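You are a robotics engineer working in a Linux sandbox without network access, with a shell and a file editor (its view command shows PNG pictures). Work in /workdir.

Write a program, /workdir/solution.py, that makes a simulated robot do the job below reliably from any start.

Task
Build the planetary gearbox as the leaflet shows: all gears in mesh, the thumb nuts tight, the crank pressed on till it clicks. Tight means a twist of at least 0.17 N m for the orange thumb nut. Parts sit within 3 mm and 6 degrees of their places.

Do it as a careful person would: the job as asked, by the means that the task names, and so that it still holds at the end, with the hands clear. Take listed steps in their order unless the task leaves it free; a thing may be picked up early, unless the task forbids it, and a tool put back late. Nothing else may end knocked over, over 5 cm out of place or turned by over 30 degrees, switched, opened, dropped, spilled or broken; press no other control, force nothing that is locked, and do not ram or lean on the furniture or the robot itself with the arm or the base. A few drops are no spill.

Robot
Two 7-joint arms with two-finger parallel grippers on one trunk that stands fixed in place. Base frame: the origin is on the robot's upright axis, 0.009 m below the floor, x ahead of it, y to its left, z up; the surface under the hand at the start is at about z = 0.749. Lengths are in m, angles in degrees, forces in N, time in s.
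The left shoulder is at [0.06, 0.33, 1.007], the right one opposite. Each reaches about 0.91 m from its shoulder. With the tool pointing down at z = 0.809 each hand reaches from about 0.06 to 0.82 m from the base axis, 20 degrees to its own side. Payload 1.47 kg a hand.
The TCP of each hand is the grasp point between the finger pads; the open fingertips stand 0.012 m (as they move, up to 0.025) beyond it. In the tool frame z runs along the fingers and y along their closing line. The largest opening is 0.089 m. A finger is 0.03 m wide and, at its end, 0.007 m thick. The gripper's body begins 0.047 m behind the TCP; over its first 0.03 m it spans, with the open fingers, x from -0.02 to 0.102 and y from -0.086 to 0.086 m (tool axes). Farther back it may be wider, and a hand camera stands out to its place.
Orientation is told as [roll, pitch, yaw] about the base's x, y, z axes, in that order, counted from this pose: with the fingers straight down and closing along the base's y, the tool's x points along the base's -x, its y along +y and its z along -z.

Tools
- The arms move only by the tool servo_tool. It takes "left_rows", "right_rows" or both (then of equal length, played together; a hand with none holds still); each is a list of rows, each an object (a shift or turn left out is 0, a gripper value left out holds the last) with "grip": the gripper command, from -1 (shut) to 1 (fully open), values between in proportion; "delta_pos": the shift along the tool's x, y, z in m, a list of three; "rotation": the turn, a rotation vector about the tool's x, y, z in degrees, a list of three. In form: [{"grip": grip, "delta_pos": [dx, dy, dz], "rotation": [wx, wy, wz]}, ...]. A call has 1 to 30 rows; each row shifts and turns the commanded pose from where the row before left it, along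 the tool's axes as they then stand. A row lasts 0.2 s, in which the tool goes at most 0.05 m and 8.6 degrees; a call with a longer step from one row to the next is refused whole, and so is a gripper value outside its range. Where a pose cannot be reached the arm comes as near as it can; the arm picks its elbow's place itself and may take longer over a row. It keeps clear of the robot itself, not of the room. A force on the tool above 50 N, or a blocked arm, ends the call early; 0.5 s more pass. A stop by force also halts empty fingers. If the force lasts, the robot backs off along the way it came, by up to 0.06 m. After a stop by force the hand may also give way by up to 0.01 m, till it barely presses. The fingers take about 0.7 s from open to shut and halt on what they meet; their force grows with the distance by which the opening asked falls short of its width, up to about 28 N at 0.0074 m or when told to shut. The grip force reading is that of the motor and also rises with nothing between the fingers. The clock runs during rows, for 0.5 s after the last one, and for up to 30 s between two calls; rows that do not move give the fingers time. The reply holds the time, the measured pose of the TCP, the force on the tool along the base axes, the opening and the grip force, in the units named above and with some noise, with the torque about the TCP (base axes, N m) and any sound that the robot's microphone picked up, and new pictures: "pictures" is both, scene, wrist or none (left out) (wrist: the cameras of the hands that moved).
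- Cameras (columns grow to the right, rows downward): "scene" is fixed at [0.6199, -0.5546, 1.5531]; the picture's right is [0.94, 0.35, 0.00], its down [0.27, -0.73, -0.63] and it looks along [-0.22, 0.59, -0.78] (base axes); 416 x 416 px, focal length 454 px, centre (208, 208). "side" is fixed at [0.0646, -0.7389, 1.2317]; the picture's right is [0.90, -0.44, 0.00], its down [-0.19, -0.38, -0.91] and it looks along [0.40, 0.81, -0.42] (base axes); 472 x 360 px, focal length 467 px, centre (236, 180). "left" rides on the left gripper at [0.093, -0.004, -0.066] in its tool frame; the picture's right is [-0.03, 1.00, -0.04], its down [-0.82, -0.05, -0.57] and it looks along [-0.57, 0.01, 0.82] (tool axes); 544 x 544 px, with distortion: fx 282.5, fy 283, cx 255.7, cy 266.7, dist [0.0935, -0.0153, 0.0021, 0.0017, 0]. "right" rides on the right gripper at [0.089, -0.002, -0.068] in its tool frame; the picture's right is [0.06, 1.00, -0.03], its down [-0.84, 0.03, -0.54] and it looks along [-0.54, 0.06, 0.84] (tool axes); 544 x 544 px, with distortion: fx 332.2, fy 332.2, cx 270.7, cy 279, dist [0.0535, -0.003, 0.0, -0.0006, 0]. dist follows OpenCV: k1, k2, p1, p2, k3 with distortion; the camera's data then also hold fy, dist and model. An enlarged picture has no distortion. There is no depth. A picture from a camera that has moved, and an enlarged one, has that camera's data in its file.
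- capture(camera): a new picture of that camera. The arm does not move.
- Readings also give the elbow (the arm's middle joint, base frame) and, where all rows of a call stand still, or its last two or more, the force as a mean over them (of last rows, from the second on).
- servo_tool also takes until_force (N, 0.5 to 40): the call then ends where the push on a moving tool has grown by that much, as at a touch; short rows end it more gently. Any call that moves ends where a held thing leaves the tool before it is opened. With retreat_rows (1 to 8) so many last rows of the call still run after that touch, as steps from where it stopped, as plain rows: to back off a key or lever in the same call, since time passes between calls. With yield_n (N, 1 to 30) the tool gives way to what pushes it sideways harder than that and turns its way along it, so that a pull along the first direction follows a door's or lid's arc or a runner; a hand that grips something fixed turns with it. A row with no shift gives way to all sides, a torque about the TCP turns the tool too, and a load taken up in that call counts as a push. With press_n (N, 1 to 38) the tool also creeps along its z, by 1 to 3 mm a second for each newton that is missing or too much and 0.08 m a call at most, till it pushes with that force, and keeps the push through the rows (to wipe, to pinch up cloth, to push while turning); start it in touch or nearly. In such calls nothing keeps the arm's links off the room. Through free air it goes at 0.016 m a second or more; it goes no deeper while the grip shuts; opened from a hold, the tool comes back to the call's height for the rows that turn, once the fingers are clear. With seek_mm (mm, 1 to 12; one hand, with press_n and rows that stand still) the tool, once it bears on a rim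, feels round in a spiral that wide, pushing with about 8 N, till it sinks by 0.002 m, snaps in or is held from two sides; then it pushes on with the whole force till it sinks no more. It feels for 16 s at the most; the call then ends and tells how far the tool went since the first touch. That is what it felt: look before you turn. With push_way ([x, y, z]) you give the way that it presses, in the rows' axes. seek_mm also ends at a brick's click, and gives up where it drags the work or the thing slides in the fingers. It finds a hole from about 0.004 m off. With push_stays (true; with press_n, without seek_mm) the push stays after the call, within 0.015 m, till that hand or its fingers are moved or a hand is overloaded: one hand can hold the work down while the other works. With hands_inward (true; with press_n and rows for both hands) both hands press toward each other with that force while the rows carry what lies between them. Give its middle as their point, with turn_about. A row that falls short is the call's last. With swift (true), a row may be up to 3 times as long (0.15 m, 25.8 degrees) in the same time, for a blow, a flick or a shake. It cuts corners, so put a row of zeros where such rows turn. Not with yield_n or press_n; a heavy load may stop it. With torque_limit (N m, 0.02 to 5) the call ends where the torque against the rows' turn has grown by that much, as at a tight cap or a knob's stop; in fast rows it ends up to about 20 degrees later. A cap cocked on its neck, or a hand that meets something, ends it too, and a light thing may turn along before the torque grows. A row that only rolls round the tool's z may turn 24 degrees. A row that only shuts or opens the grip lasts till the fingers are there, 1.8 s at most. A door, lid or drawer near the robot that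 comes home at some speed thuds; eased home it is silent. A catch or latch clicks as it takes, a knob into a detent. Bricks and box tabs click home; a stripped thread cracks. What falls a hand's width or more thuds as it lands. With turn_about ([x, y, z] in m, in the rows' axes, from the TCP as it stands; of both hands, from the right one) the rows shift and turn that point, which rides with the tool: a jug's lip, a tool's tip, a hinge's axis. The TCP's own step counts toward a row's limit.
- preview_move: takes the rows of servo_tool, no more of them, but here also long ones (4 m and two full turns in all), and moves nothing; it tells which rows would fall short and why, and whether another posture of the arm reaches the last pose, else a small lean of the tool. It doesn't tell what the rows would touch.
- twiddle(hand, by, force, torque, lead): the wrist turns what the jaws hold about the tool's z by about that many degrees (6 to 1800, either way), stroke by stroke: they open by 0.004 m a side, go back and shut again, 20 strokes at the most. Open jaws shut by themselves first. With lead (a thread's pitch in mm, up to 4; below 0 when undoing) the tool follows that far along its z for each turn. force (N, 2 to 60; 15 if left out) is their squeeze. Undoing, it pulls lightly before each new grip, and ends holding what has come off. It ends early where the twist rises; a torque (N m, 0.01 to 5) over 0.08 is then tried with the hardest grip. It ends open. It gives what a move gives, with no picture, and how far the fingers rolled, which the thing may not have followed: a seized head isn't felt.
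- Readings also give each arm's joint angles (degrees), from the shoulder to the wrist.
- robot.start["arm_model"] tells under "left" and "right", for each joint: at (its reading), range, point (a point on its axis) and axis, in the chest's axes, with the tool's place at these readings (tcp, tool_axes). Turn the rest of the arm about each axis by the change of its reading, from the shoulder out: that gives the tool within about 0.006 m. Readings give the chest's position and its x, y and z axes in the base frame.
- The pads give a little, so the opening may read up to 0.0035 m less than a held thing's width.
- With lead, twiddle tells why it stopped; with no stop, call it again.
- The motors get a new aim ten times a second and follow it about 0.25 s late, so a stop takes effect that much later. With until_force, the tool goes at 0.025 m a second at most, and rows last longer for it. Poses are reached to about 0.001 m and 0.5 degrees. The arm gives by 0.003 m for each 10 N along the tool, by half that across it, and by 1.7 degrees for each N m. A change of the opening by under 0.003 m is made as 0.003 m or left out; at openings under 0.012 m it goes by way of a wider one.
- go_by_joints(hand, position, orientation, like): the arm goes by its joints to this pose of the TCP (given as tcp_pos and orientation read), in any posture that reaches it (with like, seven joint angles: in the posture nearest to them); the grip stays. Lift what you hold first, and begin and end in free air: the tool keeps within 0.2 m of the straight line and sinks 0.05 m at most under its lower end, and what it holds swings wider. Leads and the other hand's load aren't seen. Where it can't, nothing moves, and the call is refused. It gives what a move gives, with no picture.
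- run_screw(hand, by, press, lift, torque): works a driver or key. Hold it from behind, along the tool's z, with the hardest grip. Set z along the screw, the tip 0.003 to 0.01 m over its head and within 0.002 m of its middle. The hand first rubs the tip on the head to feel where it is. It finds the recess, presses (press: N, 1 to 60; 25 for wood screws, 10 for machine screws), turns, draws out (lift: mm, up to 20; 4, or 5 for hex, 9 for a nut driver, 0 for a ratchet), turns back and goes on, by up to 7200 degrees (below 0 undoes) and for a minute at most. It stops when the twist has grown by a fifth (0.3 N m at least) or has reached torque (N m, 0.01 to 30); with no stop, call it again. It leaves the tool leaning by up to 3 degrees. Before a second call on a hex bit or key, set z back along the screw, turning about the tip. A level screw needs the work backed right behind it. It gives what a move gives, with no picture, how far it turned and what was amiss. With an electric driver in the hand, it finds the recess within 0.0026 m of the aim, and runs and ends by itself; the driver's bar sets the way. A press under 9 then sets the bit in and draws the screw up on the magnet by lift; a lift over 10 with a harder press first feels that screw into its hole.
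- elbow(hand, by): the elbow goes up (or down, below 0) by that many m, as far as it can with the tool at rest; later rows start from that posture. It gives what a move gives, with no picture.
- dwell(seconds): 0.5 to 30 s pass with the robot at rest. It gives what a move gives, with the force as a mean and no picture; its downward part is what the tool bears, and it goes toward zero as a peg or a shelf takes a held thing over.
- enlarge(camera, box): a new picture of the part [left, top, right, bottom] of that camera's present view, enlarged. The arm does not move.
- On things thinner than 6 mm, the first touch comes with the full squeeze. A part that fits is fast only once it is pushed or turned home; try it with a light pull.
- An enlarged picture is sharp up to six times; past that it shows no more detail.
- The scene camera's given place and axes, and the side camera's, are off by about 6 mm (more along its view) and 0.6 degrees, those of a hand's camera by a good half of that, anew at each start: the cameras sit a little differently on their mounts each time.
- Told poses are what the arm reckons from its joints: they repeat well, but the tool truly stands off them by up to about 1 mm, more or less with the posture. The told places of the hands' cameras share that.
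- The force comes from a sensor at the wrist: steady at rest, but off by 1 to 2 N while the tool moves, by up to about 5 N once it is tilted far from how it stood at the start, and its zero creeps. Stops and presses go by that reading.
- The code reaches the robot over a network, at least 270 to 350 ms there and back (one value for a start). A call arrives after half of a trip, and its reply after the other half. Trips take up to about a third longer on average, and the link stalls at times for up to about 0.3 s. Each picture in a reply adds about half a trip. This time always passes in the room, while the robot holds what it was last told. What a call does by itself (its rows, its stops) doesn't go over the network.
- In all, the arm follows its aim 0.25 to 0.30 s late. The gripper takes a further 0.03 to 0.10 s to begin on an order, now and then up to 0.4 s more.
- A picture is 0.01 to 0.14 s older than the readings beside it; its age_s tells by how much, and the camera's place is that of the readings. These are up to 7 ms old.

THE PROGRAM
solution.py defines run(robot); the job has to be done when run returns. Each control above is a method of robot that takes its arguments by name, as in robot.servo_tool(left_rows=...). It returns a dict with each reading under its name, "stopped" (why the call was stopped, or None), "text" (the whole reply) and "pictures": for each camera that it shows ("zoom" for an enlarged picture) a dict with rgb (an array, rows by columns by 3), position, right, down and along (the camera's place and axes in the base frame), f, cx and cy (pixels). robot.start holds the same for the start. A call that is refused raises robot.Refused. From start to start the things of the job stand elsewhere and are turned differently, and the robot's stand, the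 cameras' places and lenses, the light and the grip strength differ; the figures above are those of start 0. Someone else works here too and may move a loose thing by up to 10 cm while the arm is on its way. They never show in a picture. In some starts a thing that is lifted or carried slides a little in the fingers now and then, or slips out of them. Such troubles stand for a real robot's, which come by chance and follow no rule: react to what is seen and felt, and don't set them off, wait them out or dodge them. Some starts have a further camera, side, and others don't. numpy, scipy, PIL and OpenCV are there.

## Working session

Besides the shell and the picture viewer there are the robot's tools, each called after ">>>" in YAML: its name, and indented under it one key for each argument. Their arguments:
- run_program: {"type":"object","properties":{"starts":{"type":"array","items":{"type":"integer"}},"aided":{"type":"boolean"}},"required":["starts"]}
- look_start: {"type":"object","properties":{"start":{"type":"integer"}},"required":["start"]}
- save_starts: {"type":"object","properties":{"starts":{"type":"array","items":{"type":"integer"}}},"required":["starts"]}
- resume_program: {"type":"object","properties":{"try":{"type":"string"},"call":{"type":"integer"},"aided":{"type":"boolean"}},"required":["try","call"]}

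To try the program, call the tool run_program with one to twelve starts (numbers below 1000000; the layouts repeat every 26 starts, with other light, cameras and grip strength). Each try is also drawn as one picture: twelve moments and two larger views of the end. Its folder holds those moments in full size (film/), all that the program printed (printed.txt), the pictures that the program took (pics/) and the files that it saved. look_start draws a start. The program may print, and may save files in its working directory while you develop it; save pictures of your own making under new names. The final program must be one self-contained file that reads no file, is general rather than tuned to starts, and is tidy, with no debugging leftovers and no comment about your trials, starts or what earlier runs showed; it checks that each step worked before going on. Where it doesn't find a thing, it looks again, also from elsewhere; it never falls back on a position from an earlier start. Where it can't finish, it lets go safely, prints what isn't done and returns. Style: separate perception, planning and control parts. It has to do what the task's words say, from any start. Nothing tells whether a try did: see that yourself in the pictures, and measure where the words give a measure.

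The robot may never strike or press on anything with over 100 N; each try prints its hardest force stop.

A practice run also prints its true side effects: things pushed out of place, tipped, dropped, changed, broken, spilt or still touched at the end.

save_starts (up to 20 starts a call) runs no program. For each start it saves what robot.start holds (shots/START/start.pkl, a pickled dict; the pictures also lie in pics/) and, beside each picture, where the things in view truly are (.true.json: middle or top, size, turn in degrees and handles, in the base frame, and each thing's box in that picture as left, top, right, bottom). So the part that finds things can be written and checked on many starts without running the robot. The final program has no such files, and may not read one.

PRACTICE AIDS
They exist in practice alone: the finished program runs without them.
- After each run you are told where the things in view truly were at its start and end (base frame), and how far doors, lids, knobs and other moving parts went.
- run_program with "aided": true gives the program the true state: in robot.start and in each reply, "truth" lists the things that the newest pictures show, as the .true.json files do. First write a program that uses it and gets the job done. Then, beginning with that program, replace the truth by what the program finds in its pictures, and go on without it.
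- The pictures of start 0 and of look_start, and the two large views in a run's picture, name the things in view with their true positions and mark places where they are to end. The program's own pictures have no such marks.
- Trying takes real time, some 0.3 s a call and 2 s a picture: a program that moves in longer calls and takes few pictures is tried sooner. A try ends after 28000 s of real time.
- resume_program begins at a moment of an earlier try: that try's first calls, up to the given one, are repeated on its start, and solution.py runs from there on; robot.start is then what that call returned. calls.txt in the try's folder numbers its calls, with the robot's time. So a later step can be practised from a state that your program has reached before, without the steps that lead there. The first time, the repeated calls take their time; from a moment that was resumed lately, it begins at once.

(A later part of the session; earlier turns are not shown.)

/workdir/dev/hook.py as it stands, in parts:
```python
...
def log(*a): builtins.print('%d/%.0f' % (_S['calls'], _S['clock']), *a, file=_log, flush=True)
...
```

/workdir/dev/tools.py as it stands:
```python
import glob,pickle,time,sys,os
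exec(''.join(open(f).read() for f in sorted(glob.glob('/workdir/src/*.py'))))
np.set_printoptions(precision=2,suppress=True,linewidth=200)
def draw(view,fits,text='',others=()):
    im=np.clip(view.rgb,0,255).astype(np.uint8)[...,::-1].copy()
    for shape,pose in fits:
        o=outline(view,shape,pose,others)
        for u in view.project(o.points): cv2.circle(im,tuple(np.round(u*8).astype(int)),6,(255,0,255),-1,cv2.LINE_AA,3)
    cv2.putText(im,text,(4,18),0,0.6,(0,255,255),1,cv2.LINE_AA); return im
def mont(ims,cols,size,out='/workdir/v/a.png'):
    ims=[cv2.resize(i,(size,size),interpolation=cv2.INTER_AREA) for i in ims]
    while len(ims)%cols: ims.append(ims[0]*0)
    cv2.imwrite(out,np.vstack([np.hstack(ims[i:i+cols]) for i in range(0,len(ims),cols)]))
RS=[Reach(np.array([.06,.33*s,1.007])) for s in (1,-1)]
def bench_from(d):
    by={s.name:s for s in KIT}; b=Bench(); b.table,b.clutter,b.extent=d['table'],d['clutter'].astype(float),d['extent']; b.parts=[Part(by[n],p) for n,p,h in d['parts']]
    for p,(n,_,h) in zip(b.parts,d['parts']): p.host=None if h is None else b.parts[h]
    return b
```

>>> run_program:
  starts: [0,1,2,3,4,5]
  aided: true

```text
start 0: the program ran to its end; ended at 431 s after 274 calls; force stops 2, the hardest at 50 N; side effects: none; picture: runs/027_start0/film.png
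truly, at the start (base frame, m): gearbox base middle [0.431, 0.039, 0.787], turned -78.0 degrees; red bearing middle [0.481, -0.103, 0.753], turned 104.0 degrees; red bearing middle [0.359, -0.085, 0.753], turned 155.0 degrees; red bearing middle [0.281, 0.07, 0.753], turned 145.0 degrees; red bearing middle [0.327, 0.186, 0.753], turned -36.0 degrees; red bearing middle [0.261, 0.213, 0.753], turned 35.0 degrees; planet carrier middle [0.552, 0.223, 0.758], turned -50.0 degrees; ring gear middle [0.371, 0.31, 0.761], turned -157.0 degrees; planet gear middle [0.557, 0.023, 0.762], turned 29.0 degrees; planet gear middle [0.593, 0.384, 0.762], turned -69.0 degrees; planet gear middle [0.446, 0.21, 0.762], turned 35.0 degrees; sun gear middle [0.339, -0.303, 0.777], turned 14.0 degrees; three-armed bridge middle [0.473, -0.217, 0.754], turned -99.0 degrees; white spacer middle [0.518, 0.326, 0.758], turned 168.0 degrees; white spacer middle [0.631, -0.175, 0.758], turned -167.0 degrees; white spacer middle [0.324, -0.042, 0.758], turned 93.0 degrees
truly, at the end (base frame, m): gearbox base middle [0.431, 0.039, 0.787], turned -78.0 degrees; red bearing middle [0.431, 0.038, 0.767], turned 103.0 degrees; red bearing middle [0.408, 0.065, 0.777], turned 173.0 degrees; red bearing middle [0.467, 0.046, 0.777], turned 171.0 degrees; red bearing middle [0.42, 0.004, 0.777], turned -33.0 degrees; red bearing middle [0.261, 0.213, 0.753], turned 35.0 degrees; planet carrier middle [0.428, 0.03, 0.773], turned -109.0 degrees; ring gear middle [0.428, 0.03, 0.775], turned 162.0 degrees; planet gear middle [0.557, 0.023, 0.762], turned 29.0 degrees; planet gear middle [0.42, 0.005, 0.787], turned -78.0 degrees; planet gear middle [0.446, 0.21, 0.762], turned 35.0 degrees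; sun gear middle [0.339, -0.303, 0.777], turned 14.0 degrees; three-armed bridge middle [0.473, -0.217, 0.754], turned -99.0 degrees; white spacer middle [0.518, 0.326, 0.758], turned 168.0 degrees; white spacer middle [0.631, -0.175, 0.758], turned -167.0 degrees; white spacer middle [0.324, -0.042, 0.758], turned 93.0 degrees

start 1: the program ran to its end; ended at 586 s after 348 calls; force stops 0; side effects: none; picture: runs/027_start1/film.png
truly, at the start (base frame, m): gearbox base middle [0.605, -0.124, 0.779], turned -91.0 degrees; red bearing middle [0.432, -0.039, 0.745], turned -72.0 degrees; red bearing middle [0.468, -0.128, 0.745], turned -9.0 degrees; red bearing middle [0.793, -0.15, 0.745], turned 159.0 degrees; red bearing middle [0.497, -0.268, 0.745], turned -10.0 degrees; red bearing middle [0.433, -0.093, 0.745], turned 83.0 degrees; planet carrier middle [0.717, 0.058, 0.751], turned -149.0 degrees; ring gear middle [0.456, 0.123, 0.753], turned 154.0 degrees; planet gear middle [0.72, 0.186, 0.754], turned -49.0 degrees; planet gear middle [0.797, -0.233, 0.754], turned 70.0 degrees; planet gear middle [0.585, 0.059, 0.754], turned -94.0 degrees; sun gear middle [0.653, -0.441, 0.769], turned 177.0 degrees; three-armed bridge middle [0.615, -0.295, 0.746], turned -95.0 degrees; white spacer middle [0.621, 0.147, 0.75], turned 10.0 degrees; white spacer middle [0.462, -0.485, 0.75], turned 162.0 degrees; white spacer middle [0.478, -0.356, 0.75], turned 179.0 degrees
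truly, at the end (base frame, m): gearbox base middle [0.606, -0.122, 0.779], turned -90.0 degrees; red bearing middle [0.642, -0.119, 0.769], turned 14.0 degrees; red bearing middle [0.592, -0.155, 0.769], turned -25.0 degrees; red bearing middle [0.793, -0.15, 0.745], turned 159.0 degrees; red bearing middle [0.606, -0.122, 0.759], turned -8.0 degrees; red bearing middle [0.586, -0.093, 0.769], turned 82.0 degrees; planet carrier middle [0.601, -0.115, 0.766], turned 126.0 degrees; ring gear middle [0.601, -0.129, 0.767], turned 150.0 degrees; planet gear middle [0.72, 0.186, 0.754], turned -49.0 degrees; planet gear middle [0.797, -0.233, 0.754], turned 70.0 degrees; planet gear middle [0.642, -0.119, 0.779], turned -98.0 degrees; sun gear middle [0.653, -0.441, 0.769], turned 177.0 degrees; three-armed bridge middle [0.615, -0.295, 0.746], turned -95.0 degrees; white spacer middle [0.621, 0.147, 0.75], turned 10.0 degrees; white spacer middle [0.462, -0.485, 0.75], turned 162.0 degrees; white spacer middle [0.478, -0.356, 0.75], turned 179.0 degrees

start 2: the program ran to its end; ended at 465 s after 291 calls; force stops 0; side effects: none; picture: runs/027_start2/film.png
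truly, at the start (base frame, m): gearbox base middle [0.571, 0.063, 0.772], turned -94.0 degrees; red bearing middle [0.406, 0.14, 0.738], turned -174.0 degrees; red bearing middle [0.432, 0.259, 0.738], turned 124.0 degrees; red bearing middle [0.42, -0.108, 0.738], turned -120.0 degrees; red bearing middle [0.731, -0.049, 0.738], turned -104.0 degrees; red bearing middle [0.337, -0.179, 0.738], turned 168.0 degrees; planet carrier middle [0.683, 0.263, 0.744], turned -92.0 degrees; ring gear middle [0.562, 0.317, 0.746], turned -94.0 degrees; planet gear middle [0.512, 0.169, 0.747], turned 68.0 degrees; planet gear middle [0.419, -0.206, 0.747], turned -130.0 degrees; planet gear middle [0.668, 0.423, 0.747], turned 150.0 degrees; sun gear middle [0.395, -0.028, 0.762], turned -96.0 degrees; three-armed bridge middle [0.519, -0.101, 0.739], turned -93.0 degrees; white spacer middle [0.817, 0.374, 0.743], turned -72.0 degrees; white spacer middle [0.393, 0.033, 0.743], turned 128.0 degrees; white spacer middle [0.567, 0.41, 0.743], turned 64.0 degrees
truly, at the end (base frame, m): gearbox base middle [0.571, 0.063, 0.772], turned -94.0 degrees; red bearing middle [0.551, 0.033, 0.762], turned -143.0 degrees; red bearing middle [0.555, 0.095, 0.762], turned 118.0 degrees; red bearing middle [0.571, 0.063, 0.752], turned -117.0 degrees; red bearing middle [0.731, -0.049, 0.738], turned -104.0 degrees; red bearing middle [0.607, 0.061, 0.762], turned 170.0 degrees; planet carrier middle [0.566, 0.056, 0.758], turned -124.0 degrees; ring gear middle [0.58, 0.062, 0.76], turned -94.0 degrees; planet gear middle [0.512, 0.169, 0.747], turned 68.0 degrees; planet gear middle [0.419, -0.206, 0.747], turned -130.0 degrees; planet gear middle [0.551, 0.034, 0.772], turned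 146.0 degrees; sun gear middle [0.395, -0.028, 0.762], turned -96.0 degrees; three-armed bridge middle [0.519, -0.101, 0.739], turned -93.0 degrees; white spacer middle [0.817, 0.374, 0.743], turned -72.0 degrees; white spacer middle [0.393, 0.033, 0.743], turned 128.0 degrees; white spacer middle [0.567, 0.41, 0.743], turned 64.0 degrees

start 3: the program ran to its end; ended at 761 s after 496 calls; force stops 0; side effects: none; picture: runs/027_start3/film.png
truly, at the start (base frame, m): gearbox base middle [0.475, -0.028, 0.784], turned 79.0 degrees; red bearing middle [0.33, -0.247, 0.75], turned 168.0 degrees; red bearing middle [0.305, 0.147, 0.75], turned 165.0 degrees; red bearing middle [0.291, 0.022, 0.75], turned -43.0 degrees; red bearing middle [0.321, 0.259, 0.75], turned -131.0 degrees; red bearing middle [0.397, -0.34, 0.75], turned 166.0 degrees; planet carrier middle [0.597, 0.12, 0.756], turned 68.0 degrees; ring gear middle [0.442, 0.184, 0.758], turned 0.0 degrees; planet gear middle [0.733, 0.246, 0.759], turned -75.0 degrees; planet gear middle [0.486, 0.345, 0.759], turned -136.0 degrees; planet gear middle [0.614, -0.25, 0.759], turned 58.0 degrees; sun gear middle [0.553, -0.229, 0.774], turned -82.0 degrees; three-armed bridge middle [0.429, -0.2, 0.751], turned -97.0 degrees; white spacer middle [0.24, -0.261, 0.755], turned -96.0 degrees; white spacer middle [0.646, 0.264, 0.755], turned 16.0 degrees; white spacer middle [0.437, -0.32, 0.755], turned -4.0 degrees
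truly, at the end (base frame, m): 
Stopped, because the arm stopped on its way. Not built in: 4 x bearing, 1 x ring gear, 3 x planet gear, 1 x sun gear, 3 x spacer, 1 x bridge, 3 x thumb nut, 1 x crank.

start 4: the program ran to its end; ended at 509 s after 319 calls; force stops 0; side effects: none; picture: runs/027_start4/film.png
truly, at the start (base frame, m): gearbox base middle [0.423, -0.065, 0.781], turned -101.0 degrees; red bearing middle [0.571, 0.125, 0.747], turned -105.0 degrees; red bearing middle [0.474, -0.225, 0.747], turned -174.0 degrees; red bearing middle [0.31, -0.119, 0.747], turned -66.0 degrees; red bearing middle [0.577, -0.186, 0.747], turned -87.0 degrees; red bearing middle [0.526, -0.239, 0.747], turned -134.0 degrees; planet carrier middle [0.48, 0.109, 0.752], turned -55.0 degrees; ring gear middle [0.323, 0.129, 0.755], turned -101.0 degrees; planet gear middle [0.528, -0.378, 0.756], turned 102.0 degrees; planet gear middle [0.46, 0.223, 0.756], turned -79.0 degrees; planet gear middle [0.66, 0.232, 0.756], turned -42.0 degrees; sun gear middle [0.284, -0.024, 0.771], turned 24.0 degrees; three-armed bridge middle [0.441, -0.324, 0.748], turned -69.0 degrees; white spacer middle [0.348, 0.262, 0.752], turned 25.0 degrees; white spacer middle [0.693, -0.357, 0.752], turned 125.0 degrees; white spacer middle [0.249, -0.165, 0.752], turned 134.0 degrees
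truly, at the end (base frame, m): gearbox base middle [0.422, -0.064, 0.781], turned -101.0 degrees; red bearing middle [0.423, -0.064, 0.761], turned -98.0 degrees; red bearing middle [0.458, -0.073, 0.771], turned 180.0 degrees; red bearing middle [0.414, -0.029, 0.771], turned 0.0 degrees; red bearing middle [0.577, -0.186, 0.747], turned -87.0 degrees; red bearing middle [0.398, -0.089, 0.77], turned -105.0 degrees; planet carrier middle [0.432, -0.066, 0.767], turned -15.0 degrees; ring gear middle [0.431, -0.066, 0.769], turned -101.0 degrees; planet gear middle [0.398, -0.089, 0.781], turned 90.0 degrees; planet gear middle [0.46, 0.223, 0.756], turned -79.0 degrees; planet gear middle [0.66, 0.232, 0.756], turned -42.0 degrees; sun gear middle [0.284, -0.024, 0.771], turned 24.0 degrees; three-armed bridge middle [0.441, -0.324, 0.748], turned -69.0 degrees; white spacer middle [0.348, 0.262, 0.752], turned 25.0 degrees; white spacer middle [0.693, -0.357, 0.752], turned 125.0 degrees; white spacer middle [0.249, -0.165, 0.752], turned 134.0 degrees

start 5: the program ran to its end; ended at 125 s after 89 calls; force stops 0; side effects: none; picture: runs/027_start5/film.png
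truly, at the start (base frame, m): gearbox base middle [0.57, 0.204, 0.772], turned -73.0 degrees; red bearing middle [0.348, 0.375, 0.738], turned -53.0 degrees; red bearing middle [0.406, 0.213, 0.738], turned -128.0 degrees; red bearing middle [0.37, 0.142, 0.738], turned -61.0 degrees; red bearing middle [0.411, 0.02, 0.738], turned -156.0 degrees; red bearing middle [0.377, 0.089, 0.738], turned 134.0 degrees; planet carrier middle [0.627, 0.383, 0.744], turned -97.0 degrees; ring gear middle [0.46, 0.442, 0.747], turned -66.0 degrees; planet gear middle [0.436, -0.199, 0.747], turned -152.0 degrees; planet gear middle [0.74, 0.545, 0.747], turned 46.0 degrees; planet gear middle [0.544, 0.565, 0.747], turned -154.0 degrees; sun gear middle [0.744, -0.096, 0.763], turned 170.0 degrees; three-armed bridge middle [0.579, 0.017, 0.739], turned -76.0 degrees; white spacer middle [0.343, 0.447, 0.744], turned -2.0 degrees; white spacer middle [0.372, 0.278, 0.744], turned 88.0 degrees; white spacer middle [0.431, 0.142, 0.744], turned 61.0 degrees
truly, at the end (base frame, m): gearbox base middle [0.57, 0.204, 0.772], turned -73.0 degrees; red bearing middle [0.348, 0.375, 0.738], turned -53.0 degrees; red bearing middle [0.406, 0.213, 0.738], turned -128.0 degrees; red bearing middle [0.37, 0.142, 0.738], turned -61.0 degrees; red bearing middle [0.411, 0.02, 0.738], turned -156.0 degrees; red bearing middle [0.377, 0.089, 0.738], turned 134.0 degrees; planet carrier middle [0.627, 0.383, 0.744], turned -97.0 degrees; ring gear middle [0.46, 0.442, 0.747], turned -66.0 degrees; planet gear middle [0.436, -0.199, 0.747], turned -152.0 degrees; planet gear middle [0.74, 0.545, 0.747], turned 46.0 degrees; planet gear middle [0.544, 0.565, 0.747], turned -154.0 degrees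; sun gear middle [0.744, -0.096, 0.763], turned 170.0 degrees; three-armed bridge middle [0.579, 0.017, 0.739], turned -76.0 degrees; white spacer middle [0.343, 0.447, 0.744], turned -2.0 degrees; white spacer middle [0.372, 0.278, 0.744], turned 88.0 degrees; white spacer middle [0.431, 0.142, 0.744], turned 61.0 degrees
Stopped, because the base is nowhere to be seen. Not built in: 5 x bearing, 1 x planet carrier, 1 x ring gear, 3 x planet gear, 1 x sun gear, 3 x spacer, 1 x bridge, 3 x thumb nut, 1 x crank.
```

```bash
cd /workdir && dev/D 027
```

```text
start0 seated 7 274/431 wall 453 relays 0 | 
start1 seated 7 348/585 wall 651 relays 1 | 219[2]:bearing is not home
start2 seated 7 291/465 wall 474 relays 0 | 135[0]:bearing is not home
start3 seated 2 496/761 wall 850 relays 0 | 130[0]:bearing is not home; 181[2]:bearing has left fingers; 211[2]:bearing does not go in; 212[2]:arm stopped on its way; 272[2]:bearing does not go in; 338[2]:bearing does not go in; 397[2]:bearing does not go in; 457[2]:bearing does not go in; 475[2]:arm stopped on its way; 492[2]:arm stopped on its way
start4 seated 7 319/509 wall 544 relays 0 | 141[0]:bearing is not home; 168[1]:arm stopped on its way
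start5 seated 0 89/125 wall 105 relays 0 | 88[0]:base is nowhere to be seen
```

```bash
cd /workdir && cat > dev/L <<'E'
#!/bin/bash
# L run from to [pattern]   (run: 027_start3 or 027_3)
d=${1/_start/_}; d=${d/_/_start}; [[ $d == *start* ]] || d="$d*"
awk -F/ -v a=${2:-0} -v b=${3:-99999} '($1+0>=a && $1+0<=b)' /workdir/runs/$d/log.txt | grep -E "${4:-.}" | grep -v "dwell" | sed -E 's#^([0-9]+)/[0-9]+ #\1 #; s/ +/ /g; s/\[ /[/g; s/ \]/]/g; s/servo //; s/stopped in row ([0-9]+) \([a-z]+ hand\)/@\1/; s/; the commanded pose is now the measured one//; s/\{.until_force.: ([0-9.]+)\}/uf\1/; s/ T-?0\.0[0-4]//; s/ gap/ g/; s/fit \[[0-9]+\]/fit/' | cut -c1-${W:-170}
E
dev/L 027_0 0 999 "above 50|blocked|force on"; echo; dev/L 027_2 105 150; echo; dev/L 027_4 160 172
```

```text
122 l 1 [431.2 37.9 46.3] [0.5 0.2 -168.4] F [-0.8 -0.5 1.3] g14.4 stops so far: 1, the hardest at 50 N @1: the force on the tool passed its limit at 50 N (the readings a
125 l 1 [431.2 39.8 46.5] [0.8 0.6 -168.3] F [-0.8 0.7 1.2] g14.4 stops so far: 2, the hardest at 50 N @1: the force on the tool passed its limit at 50 N (the readings ar

105 l 1 [402.5 -56.8 103.] [-0.1 -0.2 112.4] F [0.2 0.2 0.1] g35.9
106 l 3 [420.5 -108.9 47.3] [0. -0.3 112.4] F [0.2 0.2 0.] g35.9
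107 l 5 uf4 [420.5 -108.1 26.5] [0.1 0.2 112.4] F [0.2 0.1 0.] g35.9
108 l 1 [420.6 -108.2 26.8] [0.1 0.2 112.4] F [0.3 0. 0.2] g21.5
108 INSERT seat:bearing[571.7 63.1 14.3] 10.7152
109 l 8 [571.6 63.7 122.3] [0.1 0. 115.4] F [0.2 0.1 0.1] g21.5
109 FIND_LOAD
110 fit bearing (571.5 64.2 95.7 y10.6 t0.1) d [-0.2 0.8 0.2] dy0.0 s0.99
110 FIND_GEARBOX
111 fit gearbox base (570.9 63.0 0.3 y115.7 t0.0) d [-0.9 -0.1 -0.1] dy-0.0 s0.83
111 FIND_PIN seat:bearing[570.9 63. 14.3]
112 fit pin (570.8 63.3 26.0 y-0.0 t0.0) d [-0.1 0.2 0.] dy-0.0 s0.92
113 l 11 uf5 [570.6 63.5 70.2] [0. -0.1 115.4] F [0.3 0.1 0.] g21.5
114 l 27 uf2.2 [571.2 63.1 64.9] [0. 0. 115.5] F [0.3 0.2 0.3] g21.5 @8: TOUCH
115 l 22 uf2.2 [571.2 63. 64.9] [0. 0. 115.5] F [0.3 0. 0.4] g21.5 @3: TOUCH
115 SUNK 23.8
115 LET_GO
116 l 1 [571.2 63. 64.9] [0. 0. 115.5] F [0.3 0.1 0.1] g28.9
116 PRESS_HOME bearing(570.9 63.0 38.1 y10.6 t0.2) seat:bearing[570.8 63.3 14.3] (570.9 63.0 64.9 y-64.3 t0.0)
117 l 2 [570.2 63.2 74.4] [0. 0. 115.5] F [0.2 0.1 0.] g28.9
118 l 1 [570.2 63.2 74.2] [0. 0. 116.] F [0.2 -0.1 0.] g14.8
119 l 20 uf2.2 [570.4 62.9 70.3] [0. 0. 116.] F [0.4 0. 0.6] g14.8 @5: TOUCH
120 l 1 [570.4 62.9 70.2] [-0.1 0.2 115.9] F [-0.1 0.4 5.8] g14.8
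121 l 1 [570.4 62.9 70.] [-0.3 0.4 116.] F [-1. 0.8 11.2] g14.8
122 l 1 [570.1 63.1 69.4] [-0.5 0.5 115.9] F [-1.8 1.3 16.8] g15.2
123 l 1 [570.1 63. 66.2] [-0.6 0.6 115.9] F [-1.1 2.2 16.3] g10.5
124 l 1 [571.4 63.7 65.5] [-0.7 0.5 116.] F [-1.5 2.6 21.2] g14.8
125 l 1 [570.2 63.1 62.6] [-0.7 1. 116.] F [-1.1 1.8 21.] g9.0
126 l 1 [571.1 63.7 61.9] [-0.6 1.1 116.] F [-3.8 3.8 28.] g11.7
127 l 1 [571. 63.8 61.8] [-0.8 1.3 116.] F [-2.9 3.7 32.3] g11.7
128 l 1 [571. 63.9 61.6] [-1. 1.5 116.] F [-1.9 4. 37.3] g12.1
129 l 1 [571.1 64. 61.3] [-1.2 1.7 116.] F [-1.3 3.7 39.7] g12.9
130 l 1 [571.1 64.1 61.3] [-1.2 1.8 116.] F [-2.1 4.2 41.4] g12.9
131 l 6 [568.9 64. 64.7] [-0.1 0.2 115.8] F [0.3 0.1 0.2] g14.8 @5: the held thing left the tool
132 l 2 [571.2 63.3 73.3] [-0.1 0.2 115.8] F [0.2 0.3 0.] g14.8
132 INSPECT bearing(571.1 64.1 29.1 y10.6 t0.0)
134 l 3 [548.5 116.1 130.9] [0.1 0. 115.8] F [-0.3 0.2 -0.1] g14.8
135 fit [133, 135] bearing (571.4 62.4 30.3 y-0.7 t1.9) d [0.4 -0.5 1.2] dy-0.0 s0.81
135 SETBACK the bearing is not home
135 PLACE seat:bearing[570.8 63.3 14.3]
136 l 1 [549. 115.9 131.] [0.1 -0.1 115.8] F [0.3 0. 0.] g28.9
137 l 2 [571.3 62.6 86.5] [0.1 -0.3 115.8] F [0. 0. 0.1] g28.9
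137 PRESS_HOME bearing(571.4 62.4 30.3 y10.6 t1.9) seat:bearing[570.8 63.3 14.3] (571.4 62.4 57.0 y-64.3 t0.0)
138 l 3 [571.1 62.6 66.3] [0.1 -0.2 115.7] F [0.2 0. 0.2] g28.9
139 l 1 [571.1 62.7 66.4] [0.1 -0.1 115.8] F [0.3 0. 0.2] g14.8
140 l 15 uf2.2 [571.3 62.1 62.5] [0.1 -0.2 115.7] F [-0.1 0.1 0.6] g14.8 @5: TOUCH
141 l 1 [571.6 62.3 62.3] [-0.2 0.1 115.8] F [-0.1 0.5 5.3] g14.8
142 l 1 [572.1 62.8 61.4] [-0.4 0.3 115.8] F [0.6 0.2 9.9] g15.2
143 l 1 [572. 62.8 61.3] [-0.5 0.4 115.8] F [0. 1.7 15.3] g15.2
144 l 1 [572. 62.9 61.2] [-0.6 0.6 115.8] F [-0.7 2.3 20.8] g15.2
145 l 1 [571.4 62.5 58.9] [-1. 0.9 115.9] F [-1.3 2. 22.9] g15.2
146 l 1 [571. 62.1 54.6] [-0.9 0.7 115.6] F [-1.8 1.8 23.4] g14.4
147 l 1 [571.1 62.3 51.8] [-0.7 1. 115.8] F [-1.3 2.3 24.] g10.5
148 l 1 [571. 62. 48.] [-0.8 0.9 115.8] F [0. 0.9 23.2] g10.5
149 l 1 [571.1 62.1 46.2] [-0.7 0.8 115.8] F [-3.7 2.4 28.5] g10.5
150 l 1 [571. 62.2 46.2] [-0.7 0.9 115.8] F [-5. 3.2 35.1] g10.5

160 fit [158, 160] bearing (422.0 -64.2 15.1 y11.9 t1.9) d [-0.2 -0.2 0.8] dy-0.0 s0.93
160 SEATED bearing [-1.2 0.6 0.8] t1.9
161 CHECKPOINT 161 seat 1 wall 220
161 PLACE seat:planet carrier[422. -64.2 15.3]
161 FETCH seat:planet carrier[422. -64.2 15.3]
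161 PICK planet carrier(474.0 115.6 0.8 y64.8 t0.0) T(L c1.2 open34 goal(422.0 -64.2 15.3 y108.8 t0.0)) (474.0 115.6 0.8 y64.8 t0.0)
161 FIND_PART planet carrier(474.0 115.6 0.8 y64.8 t0.0) (441.1 112.9 28.0 y4.8 t0.0)
162 l 19 [454.5 113. 96.5] [0.2 -0.1 -175.2] F [0.2 0.1 -0.7] g14.5
163 fit planet carrier (475.0 116.7 0.6 y64.7 t0.0) d [1.1 1.1 -0.2] dy-0.1 s0.98
164 l 1 [454.6 112.8 96.4] [0.1 -0.1 -175.3] F [0.3 0.2 -0.4] g34.3
165 l 2 [441.9 114.1 59.8] [0.1 -0.1 -175.4] F [-0.1 -0.1 -0.2] g34.3
166 l 7 uf4 [442.1 114. 28.1] [0.1 -0.1 -175.4] F [0.1 0.2 -0.5] g34.3
167 l 1 [441.9 114. 27.9] [0.1 -0.1 -175.4] F [-0.1 0.3 -0.5] g20.1
167 INSERT seat:planet carrier[422. -64.2 15.3] 108.7553
168 l 11 [430. 54.9 129.6] [-0.2 0. -163.3] F [0.3 0.1 -0.2] g0.0 @6: the held thing left the tool
168 SETBACK the arm stopped on its way
168 SEARCH
169 l 7 [511.7 31.2 204.1] [0.1 0. 146.7] F [0.3 0.1 -0.5] g0.0
171 fit planet carrier (440.1 128.2 0.3 y76.1 t0.0) d [-16.4 -2.3 0.3] dy-43.9 s0.94
171 fit planet carrier (440.3 128.0 10.1 y76.2 t0.2) d [-16.2 -2.5 -8.8] dy-43.8 s0.74
171 SEARCH_ALL_OVER
171 PLACE seat:planet carrier[422. -64.2 15.3]
171 FETCH seat:planet carrier[422. -64.2 15.3]
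171 PICK planet carrier(440.1 128.2 0.3 y76.1 t0.0) T(L c1.1 open34 goal(422.0 -64.2 15.3 y108.8 t0.0)) (440.1 128.2 0.3 y76.1 t0.0)
171 FIND_PART planet carrier(440.1 128.2 0.3 y76.1 t0.0) (448.0 160.2 27.5 y-103.9 t0.0)
172 l 10 [444.1 147.9 95.8] [0. 0.1 76.2] F [0.4 0.1 -0.4] g0.0
```

```bash
cd /workdir && W=110 dev/L 027_0 110 128; echo; W=110 dev/L 027_4 126 141 " l |fit"; echo;  W=110 dev/L 027_1 200 219 " r |fit"; echo; W=150 dev/L 027_3 176 213
```

```text
110 l 2 [431.6 39.2 74.4] [0.1 -0.1 -168.4] F [0. 0.1 -0.1] g28.8
111 l 1 [431.6 39.1 74.3] [0. -0.1 -168.4] F [0. 0. -0.1] g14.7
112 l 20 uf2.2 [431.5 38.7 70.5] [0. -0.1 -168.4] F [-0.3 0. 0.5] g14.7 @5: TOUCH
113 l 1 [431.7 38.6 70.2] [0.2 0.1 -168.3] F [-0.5 0.9 6.4] g14.7
114 l 1 [431.4 38.4 68.3] [0.4 0.2 -168.3] F [0.3 0.9 9.4] g14.7
115 l 1 [431.5 38.6 66.8] [0.5 0.3 -168.3] F [-0.7 0.9 13.8] g14.7
116 l 1 [431.6 38.6 64.7] [0.6 0.4 -168.4] F [-1.1 0.8 15.8] g15.4
117 l 1 [431.7 38.8 59.9] [0.6 0.4 -168.4] F [-1. 0.9 16.1] g15.4
118 l 1 [431.6 38.6 56.8] [0.6 0.4 -168.3] F [0. 1.1 16.] g15.4
119 l 1 [431.7 38.7 52.9] [0.6 0.4 -168.4] F [-1.4 1.4 15.9] g15.4
120 l 1 [431.1 38.7 48.6] [0.7 0.5 -168.3] F [0.7 0.1 15.5] g14.7
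121 l 1 [431.2 38.8 46.] [0.7 0.4 -168.4] F [-1.3 0.6 19.6] g15.4
122 l 1 [431.2 37.9 46.3] [0.5 0.2 -168.4] F [-0.8 -0.5 1.3] g14.4 stops so far: 1, the hardest at 50 N @1: th
123 l 1 [431.7 38.7 46.1] [0.7 0.3 -168.3] F [-2.1 0. 7.4] g14.4 stops so far: 1, the hardest at 50 N
124 l 1 [431.6 38.8 46.] [0.8 0.5 -168.3] F [-3.1 1.3 14.7] g14.4 stops so far: 1, the hardest at 50 N
125 l 1 [431.2 39.8 46.5] [0.8 0.6 -168.3] F [-0.8 0.7 1.2] g14.4 stops so far: 2, the hardest at 50 N @1: the
126 l 1 [431.3 38.9 46.3] [0.9 0.6 -168.3] F [-2.7 2.4 8.5] g14.7 stops so far: 2, the hardest at 50 N
127 l 1 [431.2 39. 46.2] [1.1 0.8 -168.3] F [-3.2 2.5 14.8] g14.7 stops so far: 2, the hardest at 50 N
128 l 1 [431.1 39. 46.2] [1.2 1. -168.2] F [-4.1 3.8 21.9] g14.7 stops so far: 2, the hardest at 50 N

126 l 1 [423.9 -65.7 69.6] [-0.5 0. 48.5] F [-1.8 2. 16.1] g15.2
127 l 1 [424.2 -65.3 67.2] [-0.7 0.1 48.6] F [-2. 1.5 19.1] g15.2
128 l 1 [424.3 -65.7 65.5] [-1. -0.1 48.7] F [-2.2 3. 24.5] g9.9
129 l 1 [423.8 -65.5 63.4] [-1.2 -0.2 48.7] F [0. -0.2 0.6] g9.9 @1: the held thing left the tool
130 l 1 [424.2 -66.4 63.6] [-1.3 -0.2 48.7] F [-0.8 1.3 6.2] g15.2
131 l 1 [424.7 -66.7 63.1] [-1.7 -0.2 48.6] F [-1.7 1.6 12.6] g12.5
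132 l 1 [424.6 -66.6 62.8] [-1.8 -0.2 48.8] F [-0.2 1. 17.5] g12.9
133 l 1 [424.6 -66.6 62.8] [-1.9 -0.2 48.9] F [-2.6 2.8 24.4] g12.9
134 l 1 [424.4 -66.4 62.7] [-2.3 -0.2 48.8] F [-1.9 1.2 29.] g12.9
135 l 1 [424.2 -66.2 62.6] [-2.4 -0.2 48.8] F [-3. 2.1 35.6] g13.2
136 l 1 [424. -65.9 62.5] [-2.6 -0.2 48.8] F [-3.6 3. 40.6] g13.9
137 l 5 [423.9 -64.3 72.7] [0.1 0. 48.6] F [-0.2 0. -0.3] g14.5 @5: the held thing left the tool
138 l 1 [423.5 -65.8 74.8] [0. 0. 48.5] F [0.2 0.5 -0.2] g14.5
140 l 3 [460. -23.3 131.3] [0. 0.1 48.5] F [-0.1 0.5 -0.3] g14.5
141 fit [139, 141] bearing (422.3 -64.0 30.9 y13.7 t4.5) d [0.4 -0.4 0.6] dy-0.0 s0.97

200 r 12 uf5 [645.5 -124.4 68.6] [-0.3 0.6 176.8] F [0.1 0.1 0.1] g22.0
201 r 14 uf2.2 [646.1 -123.8 61.1] [-0.3 0.6 176.8] F [0.4 0.4 0.6] g22.0 @9: TOUCH
202 r 9 uf2.2 [646.2 -123.8 61.1] [-0.3 0.6 176.8] F [0.3 0.4 0.7] g22.0 @3: TOUCH
203 r 1 [646.2 -123.8 61.1] [-0.3 0.6 176.8] F [0. 0.4 0.2] g29.0
204 r 1 [645.2 -122.7 68.4] [0.1 0. 178.5] F [0.2 0.2 0.] g29.0
205 r 1 [645.2 -122.8 68.4] [0.1 0. 178.5] F [0.1 0.2 0.1] g14.3
206 r 10 uf2.2 [645.4 -122.8 62.9] [0.1 0. 178.5] F [-0.1 0.1 0.8] g14.3 @6: TOUCH
207 r 1 [645.4 -123. 62.6] [0. 0.2 178.5] F [0.4 0.5 5.1] g14.7
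208 r 1 [645.2 -123.1 61.7] [0. 0.3 178.5] F [-0.3 -0.2 9.1] g15.7
209 r 1 [642.5 -124.7 53.] [0.2 -0.2 178.7] F [-2.3 -1.5 14.1] g16.1
210 r 1 [644.7 -123.9 52.2] [0.2 0. 178.6] F [-3.6 -1.6 9.9] g16.1
211 r 1 [645.2 -123.8 52.] [0.3 0.2 178.5] F [-3.1 -2.3 13.5] g16.1
212 r 1 [645.2 -123.8 51.9] [0.2 0.5 178.6] F [-2.4 -2.3 18.7] g16.1
213 r 1 [645.2 -123.8 51.7] [0.2 0.7 178.6] F [-2.7 -2.2 23.6] g16.8
214 r 4 [646. -123.1 63.4] [0.1 0. 178.6] F [0.2 0.2 0.4] g14.7
216 r 3 [588. -119.6 122.9] [0. 0.1 178.6] F [-0.2 0.2 0.4] g14.7
217 fit [215, 217] bearing (645.0 -123.1 20.1 y26.9 t6.6) d [-0.2 0.4 0.5] dy0.0 s0.21
218 r 9 [613.4 -172.6 122.4] [-0.1 0. -121.7] F [0.1 0.1 0.2] g14.7
219 fit [217, 219] bearing (644.9 -134.1 18.1 y32.4 t27.5) d [-1.2 0.2 -1.4] dy0.0 s0.66

176 fit gearbox base (474.5 -28.3 0.0 y49.0 t0.0) d [-0.8 0.1 0.] dy0.4 s0.65
176 fit planet carrier (474.8 -28.6 15.4 y48.9 t0.0) d [0.3 -0.2 0.1] dy-0.4 s0.95
176 FIND_PIN seat:bearing[498.5 -1.5 24.6]
177 fit planet carrier (474.8 -28.5 15.4 y48.9 t0.0) d [-0. 0.1 0.] dy-0.0 s1.00
178 l 13 uf5 [499.3 -2.5 66.4] [0.2 -0.7 -126.4] F [0.4 -0.2 0.2] g20.7
179 l 14 uf2.2 [499.8 -2.1 61.1] [0.2 -0.6 -126.4] F [0.4 0. 0.6] g20.7 @6: TOUCH
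180 l 10 uf2.2 [499.8 -2.1 61.1] [0.2 -0.6 -126.4] F [0.7 0.2 0.7] g20.7 @3: TOUCH
180 SUNK 8.8
181 l 1 [498.7 -3. 63.9] [0.2 -0.7 -126.5] F [0.2 -0.4 0.2] g0.0
181 FIND_LOAD
181 SETBACK the bearing has left the fingers
181 SEARCH
182 l 14 [545.5 -39.2 209.2] [-0.1 0. 142.7] F [0.5 -0.3 0.1] g0.0
184 l 14 [526.4 50.2 208.9] [0.2 0. -117.1] F [0.3 -0.3 0.1] g0.0
187 l 27 [454.7 -41.4 209.2] [0.2 -0.3 43.] F [0.4 -0.1 0.] g0.0
190 fit bearing (460.3 207.6 0.0 y-6.6 t0.0) d [2.3 27.6 0.] dy0.0 s0.07
190 fit bearing (471.9 188.1 12.8 y74.0 t88.8) d [13.9 4.6 1.8] dy0.0 s0.29
190 SEARCH_ALL_OVER
191 l 26 [400.5 129.2 373.1] [-0.2 20.1 179.8] F [0.1 -0.4 0.1] g0.0
193 l 8 [620.7 130.7 373.8] [0. 34.7 -179.8] F [-0.7 0.3 0.6] g0.0
195 fit bearing (428.0 -221.2 0.2 y4.6 t0.0) d [-12. 9.8 0.2] dy0.0 s0.09
195 fit bearing (428.3 -222.6 11.1 y174.8 t87.1) d [-11.7 4.9 0.1] dy-0.0 s0.09
196 fit bearing (885.6 -65.6 0.8 y-3.2 t0.0) d [1.6 6.4 0.8] dy0.0 s0.18
196 fit bearing (874.8 -69.2 15.1 y157.3 t82.7) d [-9.2 -0.7 4.1] dy0.0 s0.63
196 PLACE seat:bearing[498.5 -1.4 24.6]
196 FETCH seat:bearing[498.5 -1.4 24.6]
196 PICK bearing(332.0 -246.9 -0.0 y-4.2 t0.0) T(L c1.2 open36 goal(498.5 -1.4 24.6 y48.9 t0.0)) (332.0 -246.9 -0.0 y-4.2 t0.0)
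196 FIND_PART bearing(332.0 -246.9 -0.0 y-4.2 t0.0) (332.0 -246.9 26.7 y-4.2 t0.0)
197 l 15 [276.7 -244.3 105.1] [-0.1 0.2 175.6] F [0.2 -0.4 -0.2] g0.0
198 fit bearing (330.0 -246.4 0.0 y-11.3 t0.0) d [-2.1 0.5 0.1] dy0.0 s1.00
199 l 1 [276.7 -244.2 105.] [0. 0.2 175.6] F [0.3 -0.3 0.1] g35.9
200 l 3 [330.2 -246.5 45.9] [-0.1 0.2 175.6] F [0.3 -0.3 -0.1] g35.9
201 l 5 uf4 [330. -246.5 26.6] [-0.1 0.2 175.5] F [0.4 -0.3 0.3] g35.9
202 l 1 [330. -246.4 26.3] [-0.1 0.2 176.] F [0.6 -0.3 0.5] g21.5
202 INSERT seat:bearing[498.5 -1.4 24.6] 48.8595
203 l 10 [498.1 -1.2 120.9] [0. 0. -131.2] F [0.3 -0.2 0.] g21.5
203 FIND_LOAD
204 fit bearing (498.6 -0.4 94.2 y50.6 t0.4) d [0.5 0.9 -0.4] dy-0.0 s0.97
204 FIND_GEARBOX
205 fit gearbox base (474.9 -28.2 -0.0 y49.0 t0.0) d [0.4 0.1 -0.] dy0.0 s0.68
205 fit planet carrier (475.1 -28.6 15.4 y151.5 t0.0) d [-0.1 -0.1 0.] dy-17.3 s0.83
206 l 1 [506. -10.5 121.9] [-0.1 -0.5 -132.7] F [0.4 -0.2 -0.2] g21.5
206 FIND_LOAD
207 fit bearing (506.3 -9.8 95.1 y47.5 t0.1) d [0.2 -0.6 -0.1] dy0.0 s0.96
207 FIND_PIN seat:bearing[505.8 -9.7 24.6]
208 fit planet carrier (475.3 -28.6 15.4 y31.5 t0.0) d [0.3 -0.1 0.] dy-0.0 s0.81
209 l 12 uf5 [506.1 -10.6 65.3] [-0.1 -0.5 -131.2] F [0.3 0.1 1.3] g21.5
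210 l 14 uf2.2 [506.2 -10.7 65.3] [-0.1 -0.5 -131.2] F [0.6 -0.4 0.7] g21.5 @3: TOUCH
210 SUNK 13.9
211 l 8 [506.8 -10.5 121.9] [-0.1 -0.5 -131.2] F [0.2 -0.3 0.4] g21.5
211 SETBACK the bearing does not go in
211 SET_DOWN
212 l 9 [332.3 -246.3 67.9] [-0.1 -0.6 175.6] F [0.4 -0.2 0.4] g0.0 @9: the held thing left the tool
212 SETBACK the arm stopped on its way
212 SEARCH
212 PARK left
213 l 27 [301.1 498.9 373.5] [0. -0.2 150.1] F [0.4 -0.3 0.] g0.0
```

```bash
cd /workdir && grep -h "SUNK\|INSERT" runs/027_start*/log.txt | sed -E 's/^[0-9]+\/[0-9]+ //; s/INSERT seat:([a-z ]+)\[.* ([0-9.]+) *\].*/\n\1 \2/' | tr -d '\n' | sed -E 's/(bearing|planet|ring) /\n\1 /g' | sort | uniq | awk '{k=$1" "$2; a[k]=a[k]" |"$0} END{for(k in a) print a[k]}' | sed 's/SUNK/ /g' | cut -c1-600; dev/L 027_1 190 202 "fit|SUNK| r "; dev/L 027_3 168 176 "fit| l "; python3 dev/show.py 027_start1 197 199 215 219 027_start3 175 196 204 205 207
```

```text
 |planet gear 26.1  -0.7 |planet gear 26.1  -1.2 |planet gear 26.1  0.3 |planet gear 26.1  2.3  -0.8
 |planet carrier 15.3 |planet carrier 15.3  -0.1 |planet carrier 15.3  -0.6 |planet carrier 15.3  0.1 |planet carrier 15.3  0.4 |planet carrier 15.3  18.0  14.2  0.6
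 |bearing 24.6  -0.9 |bearing 24.6  10.6  10.3  10.0  10.2  10.1  9.9  9.8  9.8  9.7 |bearing 24.6  11.4  11.7  11.7  11.4  11.5  11.3  11.3  11.3  11.6 |bearing 24.6  12.4  12.4  12.2  12.4  12.4  12.5  12.4  12.2  12.5 |bearing 24.6  12.5  12.2  11.9  12.1  11.9  11.6  11.7  11.8  11.4 |bearing 24.6  13.9 |bearing 24.6  6.1 |bearing 24.6  6.2 |bearing 24.6  6.3 |bearing 24.6  6.5 |bearing 24.6  7.8 |bearing 24.6  8.8
 |bearing 24.6
 |
 |ring gear 14.2  -0.3 |ring gear 14.2  0.1 |ring gear 14.2  0.2 |ring gear 14.2  0.5
 |bearing 14.3  23.5 |bearing 14.3  23.8 |bearing 14.3  23.9 |bearing 14.3  24.1
190 r 14 [379.9 -27.5 104.8] [0. 0.2 172.6] F [0. 0.1 0.1] g14.7
191 fit bearing (431.0 -38.8 -0.0 y18.4 t0.0) d [-2. -1.1 0.] dy-0.0 s0.94
192 r 1 [379.9 -27.5 104.9] [0. 0.2 172.6] F [0.1 0.3 0.2] g36.0
193 r 3 [433.8 -39.1 48.7] [0. 0.1 172.5] F [0. 0. 0.2] g36.0
194 r 5 uf4 [433.7 -38.4 28.4] [-0.1 0.1 172.5] F [-0.2 0. 0.3] g36.0
195 r 1 [433.5 -38.4 28.5] [-0.1 0.2 172.5] F [-0.1 0.2 0.5] g22.0
196 r 8 [646.5 -122.8 124.6] [-0.4 0.1 178.4] F [0.1 0.6 0.1] g22.0
197 fit bearing (643.8 -122.8 96.3 y29.8 t0.4) d [-0.3 -0.3 0.2] dy0.0 s0.93
198 fit gearbox base (603.5 -122.4 -0.6 y-0.5 t0.0) d [-2.6 0.2 -0.1] dy-0.2 s0.80
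198 fit planet carrier (604.9 -122.6 15.2 y-1.2 t0.0) d [1.4 -0.2 -0.] dy0.6 s0.93
199 fit planet carrier (604.9 -122.5 15.2 y-1.2 t0.0) d [-0. 0. -0.] dy-0.0 s0.98
200 r 12 uf5 [645.5 -124.4 68.6] [-0.3 0.6 176.8] F [0.1 0.1 0.1] g22.0
201 r 14 uf2.2 [646.1 -123.8 61.1] [-0.3 0.6 176.8] F [0.4 0.4 0.6] g22.0 @9: TOUCH
202 r 9 uf2.2 [646.2 -123.8 61.1] [-0.3 0.6 176.8] F [0.3 0.4 0.7] g22.0 @3: TOUCH
202 SUNK 7.8
168 l 9 [254.3 -20.2 105.] [0.3 0.2 -133.1] F [0. -0.2 0.1] g26.9
169 fit bearing (290.6 22.3 -0.0 y-13.9 t0.0) d [-1.1 1.2 0.] dy0.0 s0.97
170 l 1 [254.8 -20.6 105.1] [0.2 0.2 -133.2] F [0.2 -0.2 -0.1] g35.9
171 l 3 [290.7 22.6 46.5] [-0.1 0.1 -133.2] F [0.3 -0.1 0.2] g35.9
172 l 5 uf4 [290.6 22.1 26.9] [-0.1 0.1 -133.2] F [0.3 -0.6 0.1] g35.9
173 l 1 [290.5 22.4 26.7] [-0.1 0.1 -133.2] F [0.2 -0.5 0.3] g21.8
174 l 10 [499.5 -1.9 121.1] [-0.1 0. -131.3] F [0.5 -0.2 0.1] g20.7
175 fit bearing (499.9 -0.3 93.8 y-16.2 t0.7) d [0.4 1.6 -0.6] dy0.0 s0.91
176 fit gearbox base (474.5 -28.3 0.0 y49.0 t0.0) d [-0.8 0.1 0.] dy0.4 s0.65
176 fit planet carrier (474.8 -28.6 15.4 y48.9 t0.0) d [0.3 -0.2 0.1] dy-0.4 s0.95
```

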